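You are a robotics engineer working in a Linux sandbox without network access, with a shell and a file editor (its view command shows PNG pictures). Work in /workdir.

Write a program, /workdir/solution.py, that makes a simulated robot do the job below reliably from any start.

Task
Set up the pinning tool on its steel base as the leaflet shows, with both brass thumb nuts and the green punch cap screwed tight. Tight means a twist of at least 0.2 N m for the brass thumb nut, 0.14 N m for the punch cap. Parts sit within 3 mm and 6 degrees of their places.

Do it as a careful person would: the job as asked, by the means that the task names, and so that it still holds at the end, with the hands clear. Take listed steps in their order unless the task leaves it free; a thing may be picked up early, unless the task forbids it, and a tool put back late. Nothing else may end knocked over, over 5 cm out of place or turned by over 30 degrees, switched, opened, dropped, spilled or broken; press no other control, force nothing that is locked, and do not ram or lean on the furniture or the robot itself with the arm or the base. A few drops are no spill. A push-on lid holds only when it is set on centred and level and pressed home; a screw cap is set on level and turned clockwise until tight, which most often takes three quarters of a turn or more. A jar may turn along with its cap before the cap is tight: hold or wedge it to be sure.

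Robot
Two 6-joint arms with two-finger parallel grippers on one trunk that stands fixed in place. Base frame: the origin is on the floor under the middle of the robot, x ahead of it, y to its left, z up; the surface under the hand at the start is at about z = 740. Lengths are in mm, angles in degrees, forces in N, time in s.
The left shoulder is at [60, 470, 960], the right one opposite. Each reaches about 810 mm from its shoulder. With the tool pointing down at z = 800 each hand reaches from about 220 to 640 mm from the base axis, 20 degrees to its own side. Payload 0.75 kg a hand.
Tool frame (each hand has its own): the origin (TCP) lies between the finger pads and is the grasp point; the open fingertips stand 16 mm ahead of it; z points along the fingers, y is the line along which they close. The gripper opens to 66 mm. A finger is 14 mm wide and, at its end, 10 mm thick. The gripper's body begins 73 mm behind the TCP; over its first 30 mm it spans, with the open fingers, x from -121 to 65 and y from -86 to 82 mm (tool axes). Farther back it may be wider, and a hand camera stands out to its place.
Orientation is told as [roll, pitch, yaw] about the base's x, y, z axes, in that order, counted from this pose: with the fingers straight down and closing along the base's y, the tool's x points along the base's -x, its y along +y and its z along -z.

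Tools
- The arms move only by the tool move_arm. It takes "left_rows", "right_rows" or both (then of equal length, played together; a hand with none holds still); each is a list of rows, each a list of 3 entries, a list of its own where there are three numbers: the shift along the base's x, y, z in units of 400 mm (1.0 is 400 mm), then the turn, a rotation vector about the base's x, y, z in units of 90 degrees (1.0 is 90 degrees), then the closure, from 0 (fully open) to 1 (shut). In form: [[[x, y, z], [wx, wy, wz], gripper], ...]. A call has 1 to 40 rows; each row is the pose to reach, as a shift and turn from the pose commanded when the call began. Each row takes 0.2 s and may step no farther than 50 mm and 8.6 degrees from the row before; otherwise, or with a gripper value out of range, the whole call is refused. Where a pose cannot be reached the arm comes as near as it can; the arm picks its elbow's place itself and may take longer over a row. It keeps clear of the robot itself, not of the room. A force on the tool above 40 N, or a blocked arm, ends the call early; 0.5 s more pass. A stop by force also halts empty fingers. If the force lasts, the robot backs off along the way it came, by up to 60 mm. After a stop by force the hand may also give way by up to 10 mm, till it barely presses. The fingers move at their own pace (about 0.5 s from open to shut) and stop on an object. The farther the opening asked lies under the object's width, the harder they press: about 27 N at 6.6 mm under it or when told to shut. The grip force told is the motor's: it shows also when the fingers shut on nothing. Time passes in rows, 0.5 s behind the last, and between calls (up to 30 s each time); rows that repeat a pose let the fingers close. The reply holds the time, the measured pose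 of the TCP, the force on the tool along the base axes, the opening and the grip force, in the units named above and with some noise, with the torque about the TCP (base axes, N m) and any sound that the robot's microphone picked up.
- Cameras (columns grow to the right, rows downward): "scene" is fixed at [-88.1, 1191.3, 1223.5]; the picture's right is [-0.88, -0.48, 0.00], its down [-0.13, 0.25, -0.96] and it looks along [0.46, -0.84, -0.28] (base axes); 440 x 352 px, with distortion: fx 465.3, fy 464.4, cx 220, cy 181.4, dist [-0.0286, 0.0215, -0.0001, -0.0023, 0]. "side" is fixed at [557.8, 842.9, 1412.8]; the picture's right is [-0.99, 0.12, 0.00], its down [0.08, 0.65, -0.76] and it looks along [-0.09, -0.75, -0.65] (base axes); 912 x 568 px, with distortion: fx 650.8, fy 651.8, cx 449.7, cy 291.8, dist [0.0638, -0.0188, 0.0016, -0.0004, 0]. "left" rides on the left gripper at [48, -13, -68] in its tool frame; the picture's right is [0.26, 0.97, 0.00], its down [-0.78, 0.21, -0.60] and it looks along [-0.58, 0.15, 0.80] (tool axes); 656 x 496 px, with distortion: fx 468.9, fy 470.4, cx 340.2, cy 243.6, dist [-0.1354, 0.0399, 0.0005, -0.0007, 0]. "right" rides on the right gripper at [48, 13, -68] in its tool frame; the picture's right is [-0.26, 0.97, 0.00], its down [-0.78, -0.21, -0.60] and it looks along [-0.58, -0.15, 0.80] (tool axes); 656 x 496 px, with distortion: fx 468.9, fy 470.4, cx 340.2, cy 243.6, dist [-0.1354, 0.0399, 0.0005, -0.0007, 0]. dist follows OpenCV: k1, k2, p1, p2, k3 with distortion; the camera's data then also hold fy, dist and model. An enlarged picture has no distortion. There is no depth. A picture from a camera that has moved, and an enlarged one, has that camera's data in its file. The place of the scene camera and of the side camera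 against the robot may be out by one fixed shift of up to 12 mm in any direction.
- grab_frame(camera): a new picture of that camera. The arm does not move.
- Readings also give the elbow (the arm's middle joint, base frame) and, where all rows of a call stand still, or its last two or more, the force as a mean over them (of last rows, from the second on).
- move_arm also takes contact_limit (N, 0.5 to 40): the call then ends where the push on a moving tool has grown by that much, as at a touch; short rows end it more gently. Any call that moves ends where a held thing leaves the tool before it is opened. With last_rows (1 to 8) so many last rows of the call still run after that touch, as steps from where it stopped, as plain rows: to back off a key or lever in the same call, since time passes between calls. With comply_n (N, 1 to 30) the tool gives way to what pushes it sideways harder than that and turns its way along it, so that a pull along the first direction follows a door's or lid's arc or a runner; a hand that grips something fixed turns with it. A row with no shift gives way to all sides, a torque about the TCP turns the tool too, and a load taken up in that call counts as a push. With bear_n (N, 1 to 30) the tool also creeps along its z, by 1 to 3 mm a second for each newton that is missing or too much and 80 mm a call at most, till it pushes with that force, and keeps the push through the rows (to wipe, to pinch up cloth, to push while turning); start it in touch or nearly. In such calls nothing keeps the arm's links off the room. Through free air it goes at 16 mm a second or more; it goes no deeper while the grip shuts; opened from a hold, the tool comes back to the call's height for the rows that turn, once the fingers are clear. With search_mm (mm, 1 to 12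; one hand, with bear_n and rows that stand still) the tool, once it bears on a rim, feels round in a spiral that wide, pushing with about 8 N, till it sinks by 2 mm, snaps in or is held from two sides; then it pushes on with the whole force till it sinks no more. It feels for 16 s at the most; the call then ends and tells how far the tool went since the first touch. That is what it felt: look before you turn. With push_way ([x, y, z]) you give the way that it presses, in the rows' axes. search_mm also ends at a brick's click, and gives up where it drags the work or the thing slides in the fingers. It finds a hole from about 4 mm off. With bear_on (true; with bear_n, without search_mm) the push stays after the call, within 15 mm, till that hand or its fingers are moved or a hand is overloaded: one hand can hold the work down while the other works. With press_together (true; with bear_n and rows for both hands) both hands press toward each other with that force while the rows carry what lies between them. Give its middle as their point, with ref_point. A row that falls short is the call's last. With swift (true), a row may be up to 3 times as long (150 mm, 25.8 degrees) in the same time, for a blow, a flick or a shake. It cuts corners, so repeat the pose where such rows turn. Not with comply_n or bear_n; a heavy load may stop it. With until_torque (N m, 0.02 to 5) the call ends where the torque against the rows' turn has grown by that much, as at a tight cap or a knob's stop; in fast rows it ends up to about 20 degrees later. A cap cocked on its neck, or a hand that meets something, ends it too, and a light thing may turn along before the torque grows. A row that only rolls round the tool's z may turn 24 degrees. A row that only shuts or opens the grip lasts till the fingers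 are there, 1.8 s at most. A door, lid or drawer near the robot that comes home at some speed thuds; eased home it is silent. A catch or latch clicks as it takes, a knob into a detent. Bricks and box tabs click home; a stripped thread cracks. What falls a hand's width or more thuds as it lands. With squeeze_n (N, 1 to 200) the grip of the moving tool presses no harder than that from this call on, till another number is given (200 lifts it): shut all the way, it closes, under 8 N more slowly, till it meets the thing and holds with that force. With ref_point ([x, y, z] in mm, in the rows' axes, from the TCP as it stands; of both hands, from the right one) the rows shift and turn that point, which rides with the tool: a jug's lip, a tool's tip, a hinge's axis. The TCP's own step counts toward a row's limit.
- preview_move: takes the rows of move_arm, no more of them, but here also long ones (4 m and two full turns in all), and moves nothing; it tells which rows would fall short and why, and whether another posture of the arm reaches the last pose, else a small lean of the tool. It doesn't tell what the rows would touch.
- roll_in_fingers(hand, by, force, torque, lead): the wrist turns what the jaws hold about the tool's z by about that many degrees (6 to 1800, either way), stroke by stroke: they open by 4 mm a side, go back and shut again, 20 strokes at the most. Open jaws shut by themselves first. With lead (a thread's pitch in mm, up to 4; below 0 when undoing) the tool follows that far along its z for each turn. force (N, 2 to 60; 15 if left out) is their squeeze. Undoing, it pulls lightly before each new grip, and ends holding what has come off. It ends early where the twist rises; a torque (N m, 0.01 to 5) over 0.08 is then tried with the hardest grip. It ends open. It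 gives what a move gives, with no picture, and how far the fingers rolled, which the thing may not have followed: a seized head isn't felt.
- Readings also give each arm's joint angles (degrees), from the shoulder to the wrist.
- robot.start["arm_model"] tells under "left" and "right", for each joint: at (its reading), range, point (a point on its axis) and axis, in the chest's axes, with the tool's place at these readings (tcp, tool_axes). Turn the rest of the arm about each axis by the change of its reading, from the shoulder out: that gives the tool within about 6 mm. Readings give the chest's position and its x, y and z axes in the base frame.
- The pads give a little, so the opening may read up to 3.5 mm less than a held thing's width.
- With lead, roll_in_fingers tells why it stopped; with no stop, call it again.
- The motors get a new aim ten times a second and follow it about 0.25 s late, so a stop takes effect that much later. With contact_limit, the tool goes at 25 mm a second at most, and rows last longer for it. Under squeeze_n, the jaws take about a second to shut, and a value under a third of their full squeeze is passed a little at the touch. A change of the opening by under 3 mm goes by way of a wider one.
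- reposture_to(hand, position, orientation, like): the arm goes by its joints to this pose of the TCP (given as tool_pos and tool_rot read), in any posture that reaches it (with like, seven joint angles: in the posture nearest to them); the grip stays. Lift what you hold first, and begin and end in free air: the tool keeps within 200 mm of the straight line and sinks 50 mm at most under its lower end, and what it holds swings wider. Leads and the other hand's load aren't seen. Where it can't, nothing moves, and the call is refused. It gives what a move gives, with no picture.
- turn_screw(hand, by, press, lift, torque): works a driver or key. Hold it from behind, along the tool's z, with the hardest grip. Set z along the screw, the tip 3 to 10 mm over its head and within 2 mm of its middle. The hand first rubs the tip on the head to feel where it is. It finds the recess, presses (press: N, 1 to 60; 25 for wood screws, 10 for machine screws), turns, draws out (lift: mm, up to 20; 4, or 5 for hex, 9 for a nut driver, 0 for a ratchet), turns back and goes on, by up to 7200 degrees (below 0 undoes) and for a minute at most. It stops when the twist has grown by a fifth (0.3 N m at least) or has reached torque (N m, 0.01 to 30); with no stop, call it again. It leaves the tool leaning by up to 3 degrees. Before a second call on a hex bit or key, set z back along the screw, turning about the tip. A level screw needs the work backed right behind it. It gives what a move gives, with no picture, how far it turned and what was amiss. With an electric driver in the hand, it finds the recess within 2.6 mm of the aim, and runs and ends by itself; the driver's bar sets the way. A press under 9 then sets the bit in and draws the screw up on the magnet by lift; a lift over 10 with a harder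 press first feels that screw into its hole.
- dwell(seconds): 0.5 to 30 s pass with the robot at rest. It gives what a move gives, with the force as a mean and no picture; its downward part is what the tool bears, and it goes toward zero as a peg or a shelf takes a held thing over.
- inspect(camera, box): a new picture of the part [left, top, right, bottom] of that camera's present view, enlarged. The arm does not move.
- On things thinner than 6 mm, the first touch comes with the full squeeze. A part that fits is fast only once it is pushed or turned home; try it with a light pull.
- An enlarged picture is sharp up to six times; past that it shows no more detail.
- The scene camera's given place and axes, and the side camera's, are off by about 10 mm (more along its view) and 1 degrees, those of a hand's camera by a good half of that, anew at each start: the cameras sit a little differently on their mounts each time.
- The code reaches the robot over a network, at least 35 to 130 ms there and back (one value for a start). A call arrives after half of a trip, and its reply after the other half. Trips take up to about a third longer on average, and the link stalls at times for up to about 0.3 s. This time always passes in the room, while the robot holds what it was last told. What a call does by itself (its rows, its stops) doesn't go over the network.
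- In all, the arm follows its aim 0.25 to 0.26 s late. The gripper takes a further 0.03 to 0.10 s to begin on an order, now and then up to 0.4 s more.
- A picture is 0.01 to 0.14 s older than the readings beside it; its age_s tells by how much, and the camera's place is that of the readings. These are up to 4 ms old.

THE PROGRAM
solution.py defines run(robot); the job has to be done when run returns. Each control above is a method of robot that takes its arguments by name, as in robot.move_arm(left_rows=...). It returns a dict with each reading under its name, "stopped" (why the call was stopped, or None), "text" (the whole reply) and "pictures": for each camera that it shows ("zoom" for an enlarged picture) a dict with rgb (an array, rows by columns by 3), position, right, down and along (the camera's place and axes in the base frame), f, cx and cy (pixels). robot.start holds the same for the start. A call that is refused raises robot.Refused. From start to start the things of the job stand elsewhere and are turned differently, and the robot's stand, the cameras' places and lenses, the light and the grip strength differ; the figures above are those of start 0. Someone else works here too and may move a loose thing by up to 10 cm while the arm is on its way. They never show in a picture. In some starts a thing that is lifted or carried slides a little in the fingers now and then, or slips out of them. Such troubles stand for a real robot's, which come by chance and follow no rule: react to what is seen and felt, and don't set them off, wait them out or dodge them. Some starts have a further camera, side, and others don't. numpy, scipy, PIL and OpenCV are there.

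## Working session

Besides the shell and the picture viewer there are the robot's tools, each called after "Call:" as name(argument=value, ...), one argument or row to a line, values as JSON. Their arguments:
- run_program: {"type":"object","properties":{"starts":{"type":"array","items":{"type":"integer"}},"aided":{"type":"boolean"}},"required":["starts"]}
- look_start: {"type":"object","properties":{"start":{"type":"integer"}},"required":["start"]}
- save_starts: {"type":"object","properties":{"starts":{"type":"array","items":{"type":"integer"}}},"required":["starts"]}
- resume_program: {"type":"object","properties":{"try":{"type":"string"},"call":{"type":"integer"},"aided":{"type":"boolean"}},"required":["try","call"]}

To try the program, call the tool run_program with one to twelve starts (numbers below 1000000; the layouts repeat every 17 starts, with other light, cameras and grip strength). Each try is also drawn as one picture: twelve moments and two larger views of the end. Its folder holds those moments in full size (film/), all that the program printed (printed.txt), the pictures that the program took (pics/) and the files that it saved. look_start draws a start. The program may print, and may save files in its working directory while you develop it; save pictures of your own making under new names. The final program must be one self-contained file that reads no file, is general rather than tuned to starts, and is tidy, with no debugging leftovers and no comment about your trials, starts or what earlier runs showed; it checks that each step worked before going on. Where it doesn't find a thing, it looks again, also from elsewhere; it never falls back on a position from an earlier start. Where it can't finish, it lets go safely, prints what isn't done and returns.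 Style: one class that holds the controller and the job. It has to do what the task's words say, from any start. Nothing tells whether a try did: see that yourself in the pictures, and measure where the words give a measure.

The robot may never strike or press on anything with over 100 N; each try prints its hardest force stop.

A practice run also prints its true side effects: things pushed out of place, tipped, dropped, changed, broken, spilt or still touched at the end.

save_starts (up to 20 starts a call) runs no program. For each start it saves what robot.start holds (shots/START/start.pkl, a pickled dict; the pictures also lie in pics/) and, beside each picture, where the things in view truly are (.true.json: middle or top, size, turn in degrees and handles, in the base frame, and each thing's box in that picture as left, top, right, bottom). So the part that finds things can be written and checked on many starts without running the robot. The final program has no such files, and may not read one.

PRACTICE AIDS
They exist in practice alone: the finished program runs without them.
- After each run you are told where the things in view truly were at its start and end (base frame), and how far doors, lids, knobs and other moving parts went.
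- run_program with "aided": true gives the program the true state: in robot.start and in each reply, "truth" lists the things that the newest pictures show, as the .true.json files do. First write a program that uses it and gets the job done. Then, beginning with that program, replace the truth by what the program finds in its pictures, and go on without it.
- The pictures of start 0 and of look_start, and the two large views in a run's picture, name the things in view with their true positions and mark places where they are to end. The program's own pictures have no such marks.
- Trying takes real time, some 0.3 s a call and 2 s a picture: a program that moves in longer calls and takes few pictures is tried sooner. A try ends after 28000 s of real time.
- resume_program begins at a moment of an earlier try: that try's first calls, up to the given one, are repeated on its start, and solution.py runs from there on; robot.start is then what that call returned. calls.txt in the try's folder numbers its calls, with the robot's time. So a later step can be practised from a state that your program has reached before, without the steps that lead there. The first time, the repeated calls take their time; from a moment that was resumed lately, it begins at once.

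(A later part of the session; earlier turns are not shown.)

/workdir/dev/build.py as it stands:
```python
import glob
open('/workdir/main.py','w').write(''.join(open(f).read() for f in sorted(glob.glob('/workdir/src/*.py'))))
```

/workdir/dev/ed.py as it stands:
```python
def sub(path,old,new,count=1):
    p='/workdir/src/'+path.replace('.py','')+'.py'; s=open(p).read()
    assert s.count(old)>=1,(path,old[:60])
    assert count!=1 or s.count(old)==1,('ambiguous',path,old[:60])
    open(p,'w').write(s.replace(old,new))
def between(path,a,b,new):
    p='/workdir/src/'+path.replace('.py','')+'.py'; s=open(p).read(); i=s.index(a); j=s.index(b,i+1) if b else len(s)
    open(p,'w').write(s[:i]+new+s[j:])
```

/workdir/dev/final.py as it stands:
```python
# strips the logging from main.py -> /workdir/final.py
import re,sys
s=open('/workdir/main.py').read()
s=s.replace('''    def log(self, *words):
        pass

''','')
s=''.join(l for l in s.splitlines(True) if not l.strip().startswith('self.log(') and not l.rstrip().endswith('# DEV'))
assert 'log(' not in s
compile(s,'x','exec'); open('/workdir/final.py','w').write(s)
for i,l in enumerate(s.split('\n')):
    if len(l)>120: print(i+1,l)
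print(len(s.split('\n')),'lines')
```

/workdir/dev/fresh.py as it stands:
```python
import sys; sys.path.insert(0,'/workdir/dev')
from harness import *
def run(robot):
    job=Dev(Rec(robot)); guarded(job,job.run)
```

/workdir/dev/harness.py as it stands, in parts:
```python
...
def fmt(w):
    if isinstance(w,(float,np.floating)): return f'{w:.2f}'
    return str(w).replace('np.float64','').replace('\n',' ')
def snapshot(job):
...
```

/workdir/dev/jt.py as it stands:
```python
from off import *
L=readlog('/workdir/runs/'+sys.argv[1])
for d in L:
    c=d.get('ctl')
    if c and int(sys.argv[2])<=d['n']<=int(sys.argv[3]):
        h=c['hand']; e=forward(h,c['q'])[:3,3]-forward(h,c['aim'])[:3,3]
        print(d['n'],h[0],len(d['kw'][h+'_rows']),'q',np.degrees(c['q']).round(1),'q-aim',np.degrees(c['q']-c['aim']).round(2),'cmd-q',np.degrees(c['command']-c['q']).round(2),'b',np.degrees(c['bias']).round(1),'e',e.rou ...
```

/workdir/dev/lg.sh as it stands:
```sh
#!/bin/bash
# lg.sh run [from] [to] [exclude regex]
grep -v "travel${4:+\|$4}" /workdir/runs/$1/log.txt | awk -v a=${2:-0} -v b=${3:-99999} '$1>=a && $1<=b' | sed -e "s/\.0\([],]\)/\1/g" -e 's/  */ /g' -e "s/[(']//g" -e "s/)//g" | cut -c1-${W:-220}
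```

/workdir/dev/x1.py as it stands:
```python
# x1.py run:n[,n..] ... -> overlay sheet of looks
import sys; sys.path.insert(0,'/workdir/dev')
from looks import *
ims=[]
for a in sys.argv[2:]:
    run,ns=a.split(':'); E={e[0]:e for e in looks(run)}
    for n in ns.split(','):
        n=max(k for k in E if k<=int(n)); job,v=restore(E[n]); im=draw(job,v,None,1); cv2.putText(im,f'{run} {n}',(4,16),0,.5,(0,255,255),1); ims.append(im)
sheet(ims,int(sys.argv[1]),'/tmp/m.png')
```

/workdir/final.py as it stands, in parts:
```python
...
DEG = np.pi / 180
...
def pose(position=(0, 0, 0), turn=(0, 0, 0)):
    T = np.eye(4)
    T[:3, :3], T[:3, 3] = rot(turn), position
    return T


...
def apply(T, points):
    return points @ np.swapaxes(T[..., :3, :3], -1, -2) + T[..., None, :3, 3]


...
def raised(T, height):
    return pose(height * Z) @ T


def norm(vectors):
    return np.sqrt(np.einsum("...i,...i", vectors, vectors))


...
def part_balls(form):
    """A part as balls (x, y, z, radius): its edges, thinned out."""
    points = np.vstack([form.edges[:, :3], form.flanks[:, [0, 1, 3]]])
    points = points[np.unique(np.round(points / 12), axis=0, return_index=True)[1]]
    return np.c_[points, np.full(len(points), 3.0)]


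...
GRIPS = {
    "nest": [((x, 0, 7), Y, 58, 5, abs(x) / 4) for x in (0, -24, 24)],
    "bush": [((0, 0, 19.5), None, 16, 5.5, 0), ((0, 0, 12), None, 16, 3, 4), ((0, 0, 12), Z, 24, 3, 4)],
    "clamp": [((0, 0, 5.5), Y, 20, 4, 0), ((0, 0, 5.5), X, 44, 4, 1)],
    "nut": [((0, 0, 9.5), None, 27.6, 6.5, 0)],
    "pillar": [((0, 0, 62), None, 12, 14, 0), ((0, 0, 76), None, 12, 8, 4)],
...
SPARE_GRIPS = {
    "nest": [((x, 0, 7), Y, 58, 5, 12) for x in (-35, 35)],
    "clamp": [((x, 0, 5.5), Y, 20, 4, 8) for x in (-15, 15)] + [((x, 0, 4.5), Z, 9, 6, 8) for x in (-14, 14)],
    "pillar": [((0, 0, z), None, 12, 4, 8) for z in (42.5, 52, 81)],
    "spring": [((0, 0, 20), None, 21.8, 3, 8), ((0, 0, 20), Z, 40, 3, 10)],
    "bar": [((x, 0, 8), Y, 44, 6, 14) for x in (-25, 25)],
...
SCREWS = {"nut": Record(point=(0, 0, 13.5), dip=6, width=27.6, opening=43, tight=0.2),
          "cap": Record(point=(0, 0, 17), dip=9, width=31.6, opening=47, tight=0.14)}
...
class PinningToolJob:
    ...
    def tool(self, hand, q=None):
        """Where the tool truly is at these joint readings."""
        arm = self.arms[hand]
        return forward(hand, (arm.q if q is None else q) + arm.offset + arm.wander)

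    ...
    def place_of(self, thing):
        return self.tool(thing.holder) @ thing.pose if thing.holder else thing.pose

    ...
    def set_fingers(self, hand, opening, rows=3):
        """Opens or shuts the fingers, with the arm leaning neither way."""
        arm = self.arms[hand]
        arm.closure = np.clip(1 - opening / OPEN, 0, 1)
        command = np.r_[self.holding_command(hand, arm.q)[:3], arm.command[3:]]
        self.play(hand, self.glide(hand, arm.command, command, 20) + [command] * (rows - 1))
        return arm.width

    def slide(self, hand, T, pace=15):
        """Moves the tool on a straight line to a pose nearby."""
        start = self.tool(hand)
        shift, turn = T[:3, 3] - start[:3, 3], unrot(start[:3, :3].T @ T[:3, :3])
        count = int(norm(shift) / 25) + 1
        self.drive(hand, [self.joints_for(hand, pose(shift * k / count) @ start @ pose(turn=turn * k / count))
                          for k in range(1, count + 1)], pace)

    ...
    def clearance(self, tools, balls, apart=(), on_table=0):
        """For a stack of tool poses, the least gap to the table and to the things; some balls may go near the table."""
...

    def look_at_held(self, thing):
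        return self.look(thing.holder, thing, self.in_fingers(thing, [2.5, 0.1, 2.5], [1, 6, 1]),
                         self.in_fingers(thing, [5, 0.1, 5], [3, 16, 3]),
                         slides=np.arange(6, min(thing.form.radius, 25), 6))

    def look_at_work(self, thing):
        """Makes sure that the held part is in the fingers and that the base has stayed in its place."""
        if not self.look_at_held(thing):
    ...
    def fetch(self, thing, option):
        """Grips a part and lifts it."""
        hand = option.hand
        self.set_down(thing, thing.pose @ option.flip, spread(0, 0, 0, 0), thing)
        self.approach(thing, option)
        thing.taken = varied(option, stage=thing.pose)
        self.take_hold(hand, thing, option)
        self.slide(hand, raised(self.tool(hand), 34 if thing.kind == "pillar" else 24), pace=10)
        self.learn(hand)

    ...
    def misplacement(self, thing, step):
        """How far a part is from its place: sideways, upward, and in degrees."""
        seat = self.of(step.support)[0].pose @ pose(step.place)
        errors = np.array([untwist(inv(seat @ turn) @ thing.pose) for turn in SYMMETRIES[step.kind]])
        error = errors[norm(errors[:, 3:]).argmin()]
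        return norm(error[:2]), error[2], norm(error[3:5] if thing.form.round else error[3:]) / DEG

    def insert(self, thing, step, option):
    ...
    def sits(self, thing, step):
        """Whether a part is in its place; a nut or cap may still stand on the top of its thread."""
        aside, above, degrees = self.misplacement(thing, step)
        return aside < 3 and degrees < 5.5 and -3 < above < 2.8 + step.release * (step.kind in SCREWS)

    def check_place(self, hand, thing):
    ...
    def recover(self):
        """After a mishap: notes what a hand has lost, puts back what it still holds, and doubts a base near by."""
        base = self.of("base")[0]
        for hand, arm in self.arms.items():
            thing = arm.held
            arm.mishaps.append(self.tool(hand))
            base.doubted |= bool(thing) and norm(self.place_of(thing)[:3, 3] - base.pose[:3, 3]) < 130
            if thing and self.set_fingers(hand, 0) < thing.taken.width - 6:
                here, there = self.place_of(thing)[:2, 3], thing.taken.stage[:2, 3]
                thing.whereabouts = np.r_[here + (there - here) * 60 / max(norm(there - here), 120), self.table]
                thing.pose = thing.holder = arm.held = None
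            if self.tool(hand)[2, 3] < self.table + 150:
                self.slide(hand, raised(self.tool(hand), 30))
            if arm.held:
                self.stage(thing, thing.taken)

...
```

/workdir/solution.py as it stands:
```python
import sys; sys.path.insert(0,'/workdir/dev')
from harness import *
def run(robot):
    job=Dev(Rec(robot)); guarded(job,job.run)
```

```bash
cd /workdir; W=170 dev/lg.sh 027_start46 620 645 "steer"; W=170 dev/lg.sh 027_start37 496 508 "steer";  W=170 dev/lg.sh 027_start47 510 517 "steer"; W=170 dev/lg.sh 027_start40 532 540 "steer"; cd dev; python3 x1.py 3 027_start46:625,629 027_start37:505 027_start47:515 027_start40:536 027_start35:617
```

```text
621 look {bar: 0.8}
623 look {bar: 0.78}
626 gripped bar 43.80 44
629 doubted bar 0.11 0.53 1570.63
629 look {bar: 0.11, punch: 0.84, cap: 0.88}
629 TROUBLE the bar is not seen in the fingers 
629 TRUTH [base, [374, 276, 768], 170, 0, [740, 796], nest, [375, 278, 766], 170, 0, [760, 772], bush, [372, 261, 772], -179, 0, [760, 784], clamp, [433, 287, 776], -10, 
629 CHECKPOINT recover t 1322.70 cpu 182.52 MB 341
633 look {rack: 0.85, base: 0.68, nest: 0.82, bush: 0.87, clamp 1: 0.67, clamp 2: 0.83, nut 1: 0.82, nut 2: 0.79, pillar 1: 0.34, pillar 2: 0.04, spring 1: 0.51, spring 2
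637 doubted spring 1 0.15 0.70 232.34
637 doubted nut 1 0.19 0.93 288.21
637 doubted nut 2 0.03 0.76 302.43
637 doubted bush 0.21 0.74 146.70
637 guesses [373.0, 242.0, 838.0, 0.9, 0.63, 2, 373.0, 244.0, 832.0, 1.0, 0.46, 2, 371.0, 243.0, 826.0, 1.0, 0.43, 2]
639 doubted spring 1 0.24 0.68 189.82
641 doubted spring 1 0.01 0.72 201.06
641 doubted spring 2 0.07 0.71 215.50
641 doubted bush 0.10 0.75 130.34
641 confirm bar [372.95 242.23 837.99] 2 [373.0, 242.0, 838.0, 0.9, True, 0.79, 0.96, 2, 373.0, 242.0, 838.0, 0.9, True, 0.57, 0.93, 2, 373.0, 242.0, 838.0, 1.0, True, 0.
641 plan bar left 4.03 False [-39.56 40.68 78.06 7.22 96.99 -38.92]
643 look {rack: 0.8, base: 0.91, bar: 0.81, punch: 0.56, cap: 0.98}
496 lower 0 30.97 [-0.29 -1.3 ] [0.5, -1.2, 0.5]
497 lower 0 21.81 [-1.02 -0.65] [0.1, 0.6, 0.2]
498 lower 0 10.58 [-1.46 -0.28] [-1.4, 1, 0.5]
499 lower 0 2.24 [-0.88 -0.97] [0.4, 0.4, -0.2]
500 lower 0 2.25 [0.15 0.65] [-2.5, 2.4, -0.3]
501 lower 3 -0.03 [0.21 1. ] [-1.3, 0.5, 0.1]
502 seated spring 1 [-69.14 21.4 19.15]
505 doubt spring 1 0.64 0.72 [ 2.2 0.51 0.07 -0.26 -2.64 0.05]
505 doubt spring 1 0.72 0.79 [ 3.77 0.39 -0.02 -0.42 -4.85 0.07]
505 look {base: 0.97, nest: 1.0, nut 2: 0.79, pillar 2: 0.76, spring 1: 0.79}
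505 unsure spring 1 True 3.75 0.00 4.90
507 look {base: 0.88, nest: 0.99, bush: 0.79, clamp 2: 0.94, nut 2: 0.78, pillar 2: 0.83, spring 1: 0.81, bar: 0.78}
507 placed spring 1 True 0.76 0.23 0.76
507 TRUTH [base, [409, 88, 768], 177, 0, [740, 796], spring, [477, 63, 780], 157, 0, [760, 800], spring, [276, 128, 760], -156, 0, [740, 780]]
507 CHECKPOINT spring-68 t 1024.30 cpu 112.69 MB 290
507 plan spring 2 left 1.40 False [-57.87 30.8 104.64 -2.2 46.3 -26.45]
510 lower 0 3.39 [0.21 0.71] [-0.2, 0.1, 0.2]
511 lower 0 0.59 [ 0.6 -0.46] [-3.5, 3.4, 1.5]
512 seated spring 2 [67.85 22.44 20.19]
515 doubt spring 2 0.63 0.73 [ 3.82 -1.66 -0.59 -1.7 -3.2 0.05]
515 look {base: 0.99, nest: 0.93, pillar 1: 0.83, spring 2: 0.73}
515 unsure spring 2 True 4.15 -0.58 3.64
532 lower 0 0.13 [-0.15 -1.67] [-2.3, 1.2, 1.1]
533 seated punch [ 1.78 -8.15 -3.4 ]
536 look {pillar 2: 0.84}
536 unsure punch False 0.00 0.00 0.00
538 look {base: 0.82, nest: 0.87, clamp 2: 0.76, nut 1: 0.81, nut 2: 0.87, pillar 2: 0.7, bar: 0.86, punch: 0.83}
538 placed punch True 0.03 -0.73 0.63
538 TRUTH [base, [381, 184, 768], -93, 0, [740, 796], punch, [395, 183, 812], -76, 0, [790, 834]]
538 CHECKPOINT punch0 t 1096.80 cpu 126.51 MB 286
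538 plan cap left 0.88 False [-17.26 31.69 106.66 0.62 38.65 7.43]
540 look {rack: 0.85, cap: 0.8}
```

View /tmp/m.png

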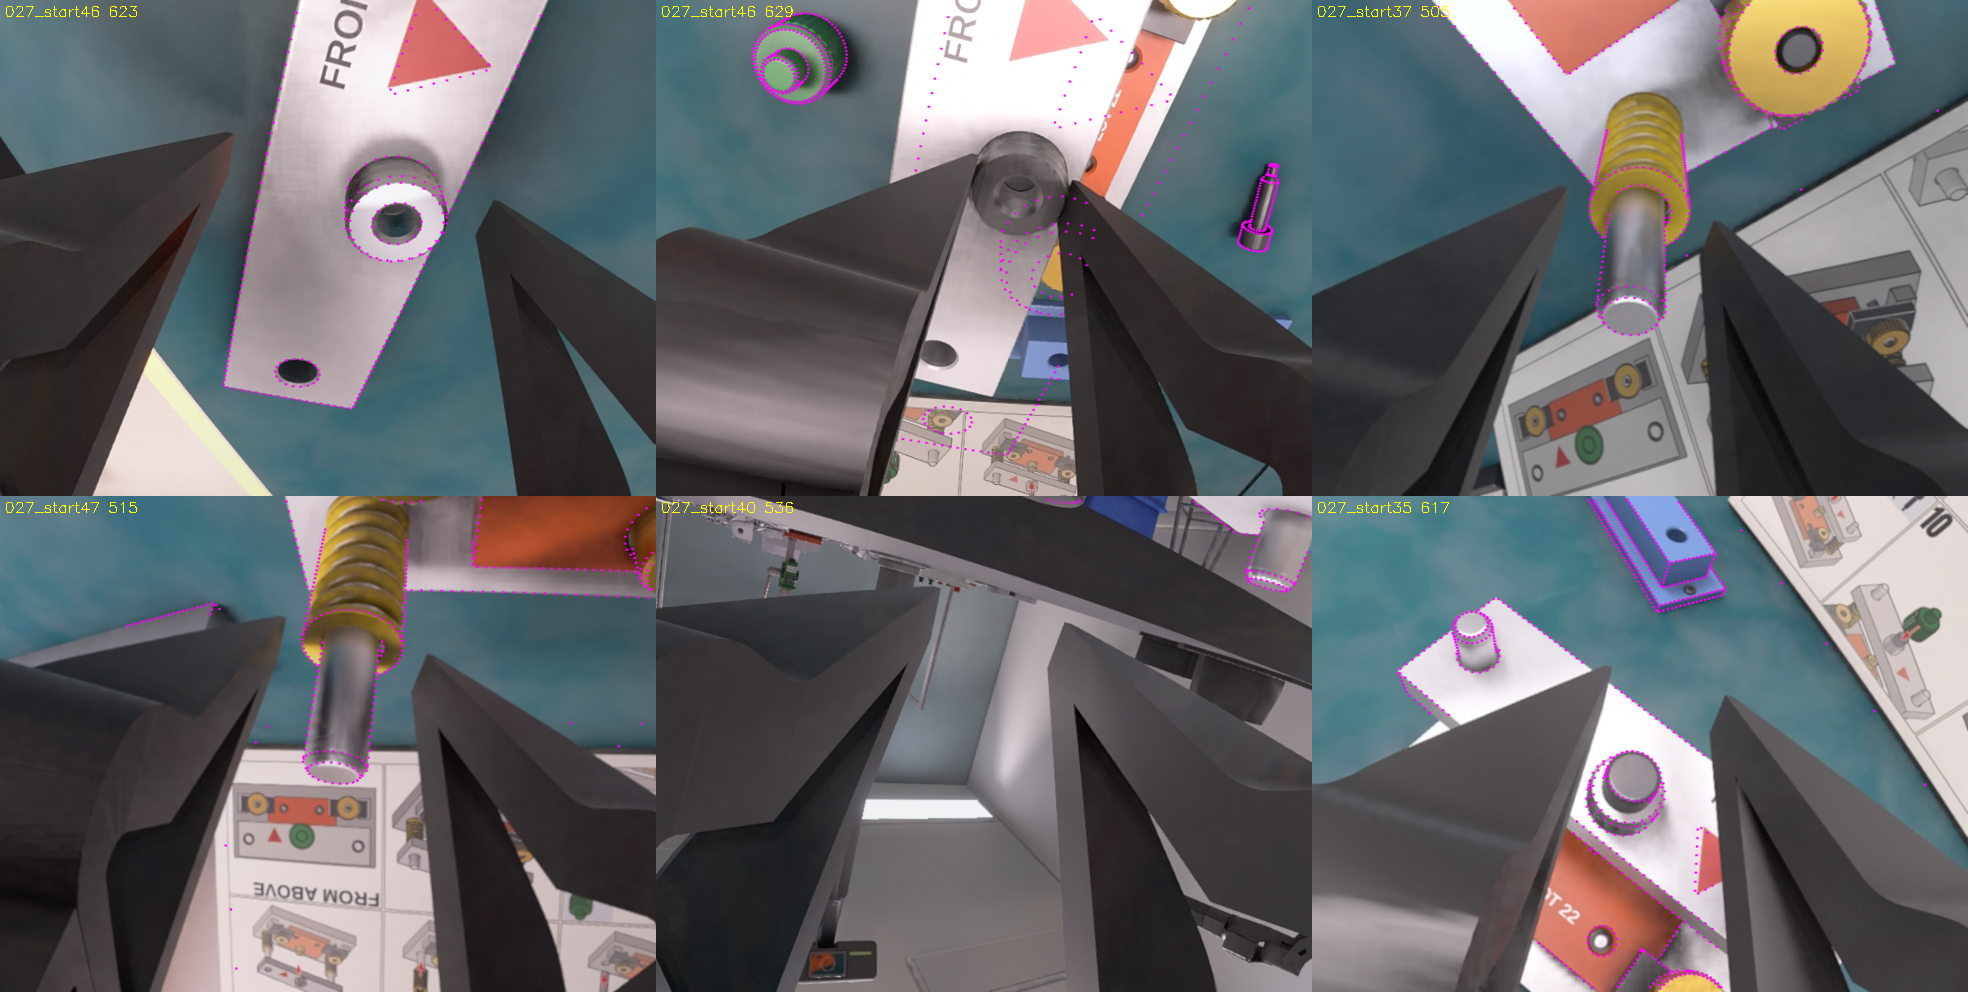

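```bash
cd /workdir/dev; python3 jt.py 027_start46 626 634 | sed 's/.*\] z/z/' ; cat > e_tmp.py <<'E'
from ed import *
sub('h_work','''    def look_at_held(self, thing):
        return''','''    def look_at_held(self, thing):
        """Measures a part in the fingers; it may have slid, even till they have shut on a narrower piece of it."""
        for point, _, width, *_ in GRIPS[thing.kind] + SPARE_GRIPS.get(thing.kind, []):
            if abs(self.arms[thing.holder].width - width) < 3 and width < thing.taken.width - 6:
                thing.pose = pose(-apply(thing.pose, np.array([point]))[0] * Y) @ thing.pose
                thing.taken.width = width
        return''')
sub('h_work','''            if thing and self.set_fingers(hand, 0) < thing.taken.width - 6:''','''            if thing and self.set_fingers(hand, 0) < 3:''')
sub('h_work','''        self.slide(hand, raised(self.tool(hand), 34 if thing.kind == "pillar" else 24), pace=10)
''','''        heights = np.arange(18, 90, 6)
        lifted = np.array([raised(self.place_of(thing), height) for height in heights])
        free = heights[np.argmax(self.clearance(lifted, part_balls(thing.form)) > 0)]
        self.slide(hand, raised(self.tool(hand), free + 8), pace=10)
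''')
sub('h_work','''        return norm(error[:2]), error[2], norm(error[3:5] if thing.form.round else error[3:]) / DEG
''','''        if not thing.form.round:
            return norm(error[:2]), error[2], norm(error[3:]) / DEG
        top = error[:3] + np.cross(error[3:], thing.form.size[2] * Z)
        return min(norm(error[:2]), norm(top[:2])), error[2], norm(error[3:5]) / DEG
''')
sub('h_work','''        return aside < 3 and degrees < 5.5 and -3 < above < 2.8 + step.release * (step.kind in SCREWS)
''','''        askew = 8 if step.kind in ("spring", "punch") else 5.5
        return aside < 3 and degrees < askew and -3 < above < 2.8 + step.release * (step.kind in SCREWS)
''')
E
python3 e_tmp.py; cd ..; python3 dev/build.py; python3 dev/final.py; grep -h "tightened" runs/027_*/log.txt | sed 's/[()]//g; s/np.float64//g' | awk '{$1="";print}' | cut -c1-90 | python3 -c "
import sys,re
for l in sys.stdin: print(l.split('[')[0].split()[1], [round(float(x),2) for x in re.findall(r'[\d.]+',l.split('[')[1])][1:],end='; ')"
```

```text
z 754.6 F [-0.7, 0.4, -0.6] w 43.8
z 777.2 F [-0.3, -0.8, -1.8] w 44.8
z 868.4 F [-2.2, -0.3, -2.8] w 20.7
z 868.0 F [1.1, 0.7, -2.9] w 20.7
z 895.7 F [0.5, 0.5, -4.6] w 20.7
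z 895.1 F [1.7, -1.6, -0.5] w 66.2
z 875.7 F [-1.1, 0.4, 0.7] w 66.2
1974 lines
nut [0.33]; nut [0.31]; cap [0.2]; nut [0.3]; nut [0.32]; cap [0.22]; nut [0.29]; nut [0.31]; cap [0.27]; nut [0.3]; nut [0.28]; cap [0.24]; nut [0.28]; nut [0.3]; cap [0.21]; nut [0.29]; nut [0.31]; cap [0.24]; nut [0.32]; nut [0.34]; cap [0.21]; nut [0.36]; nut [0.33]; cap [0.24]; nut [0.3]; nut [0.28]; cap [0.23]; nut [0.33]; nut [0.38]; cap [0.23]; nut [0.37]; nut [0.32]; cap [0.21]; nut [0.31]; nut [0.34]; cap [0.2]; 
```

```bash
cd /workdir; cp final.py solution.py; cp final.py dev/final_v1.py; python3 -c "import solution"
```

```text
(no output)
```

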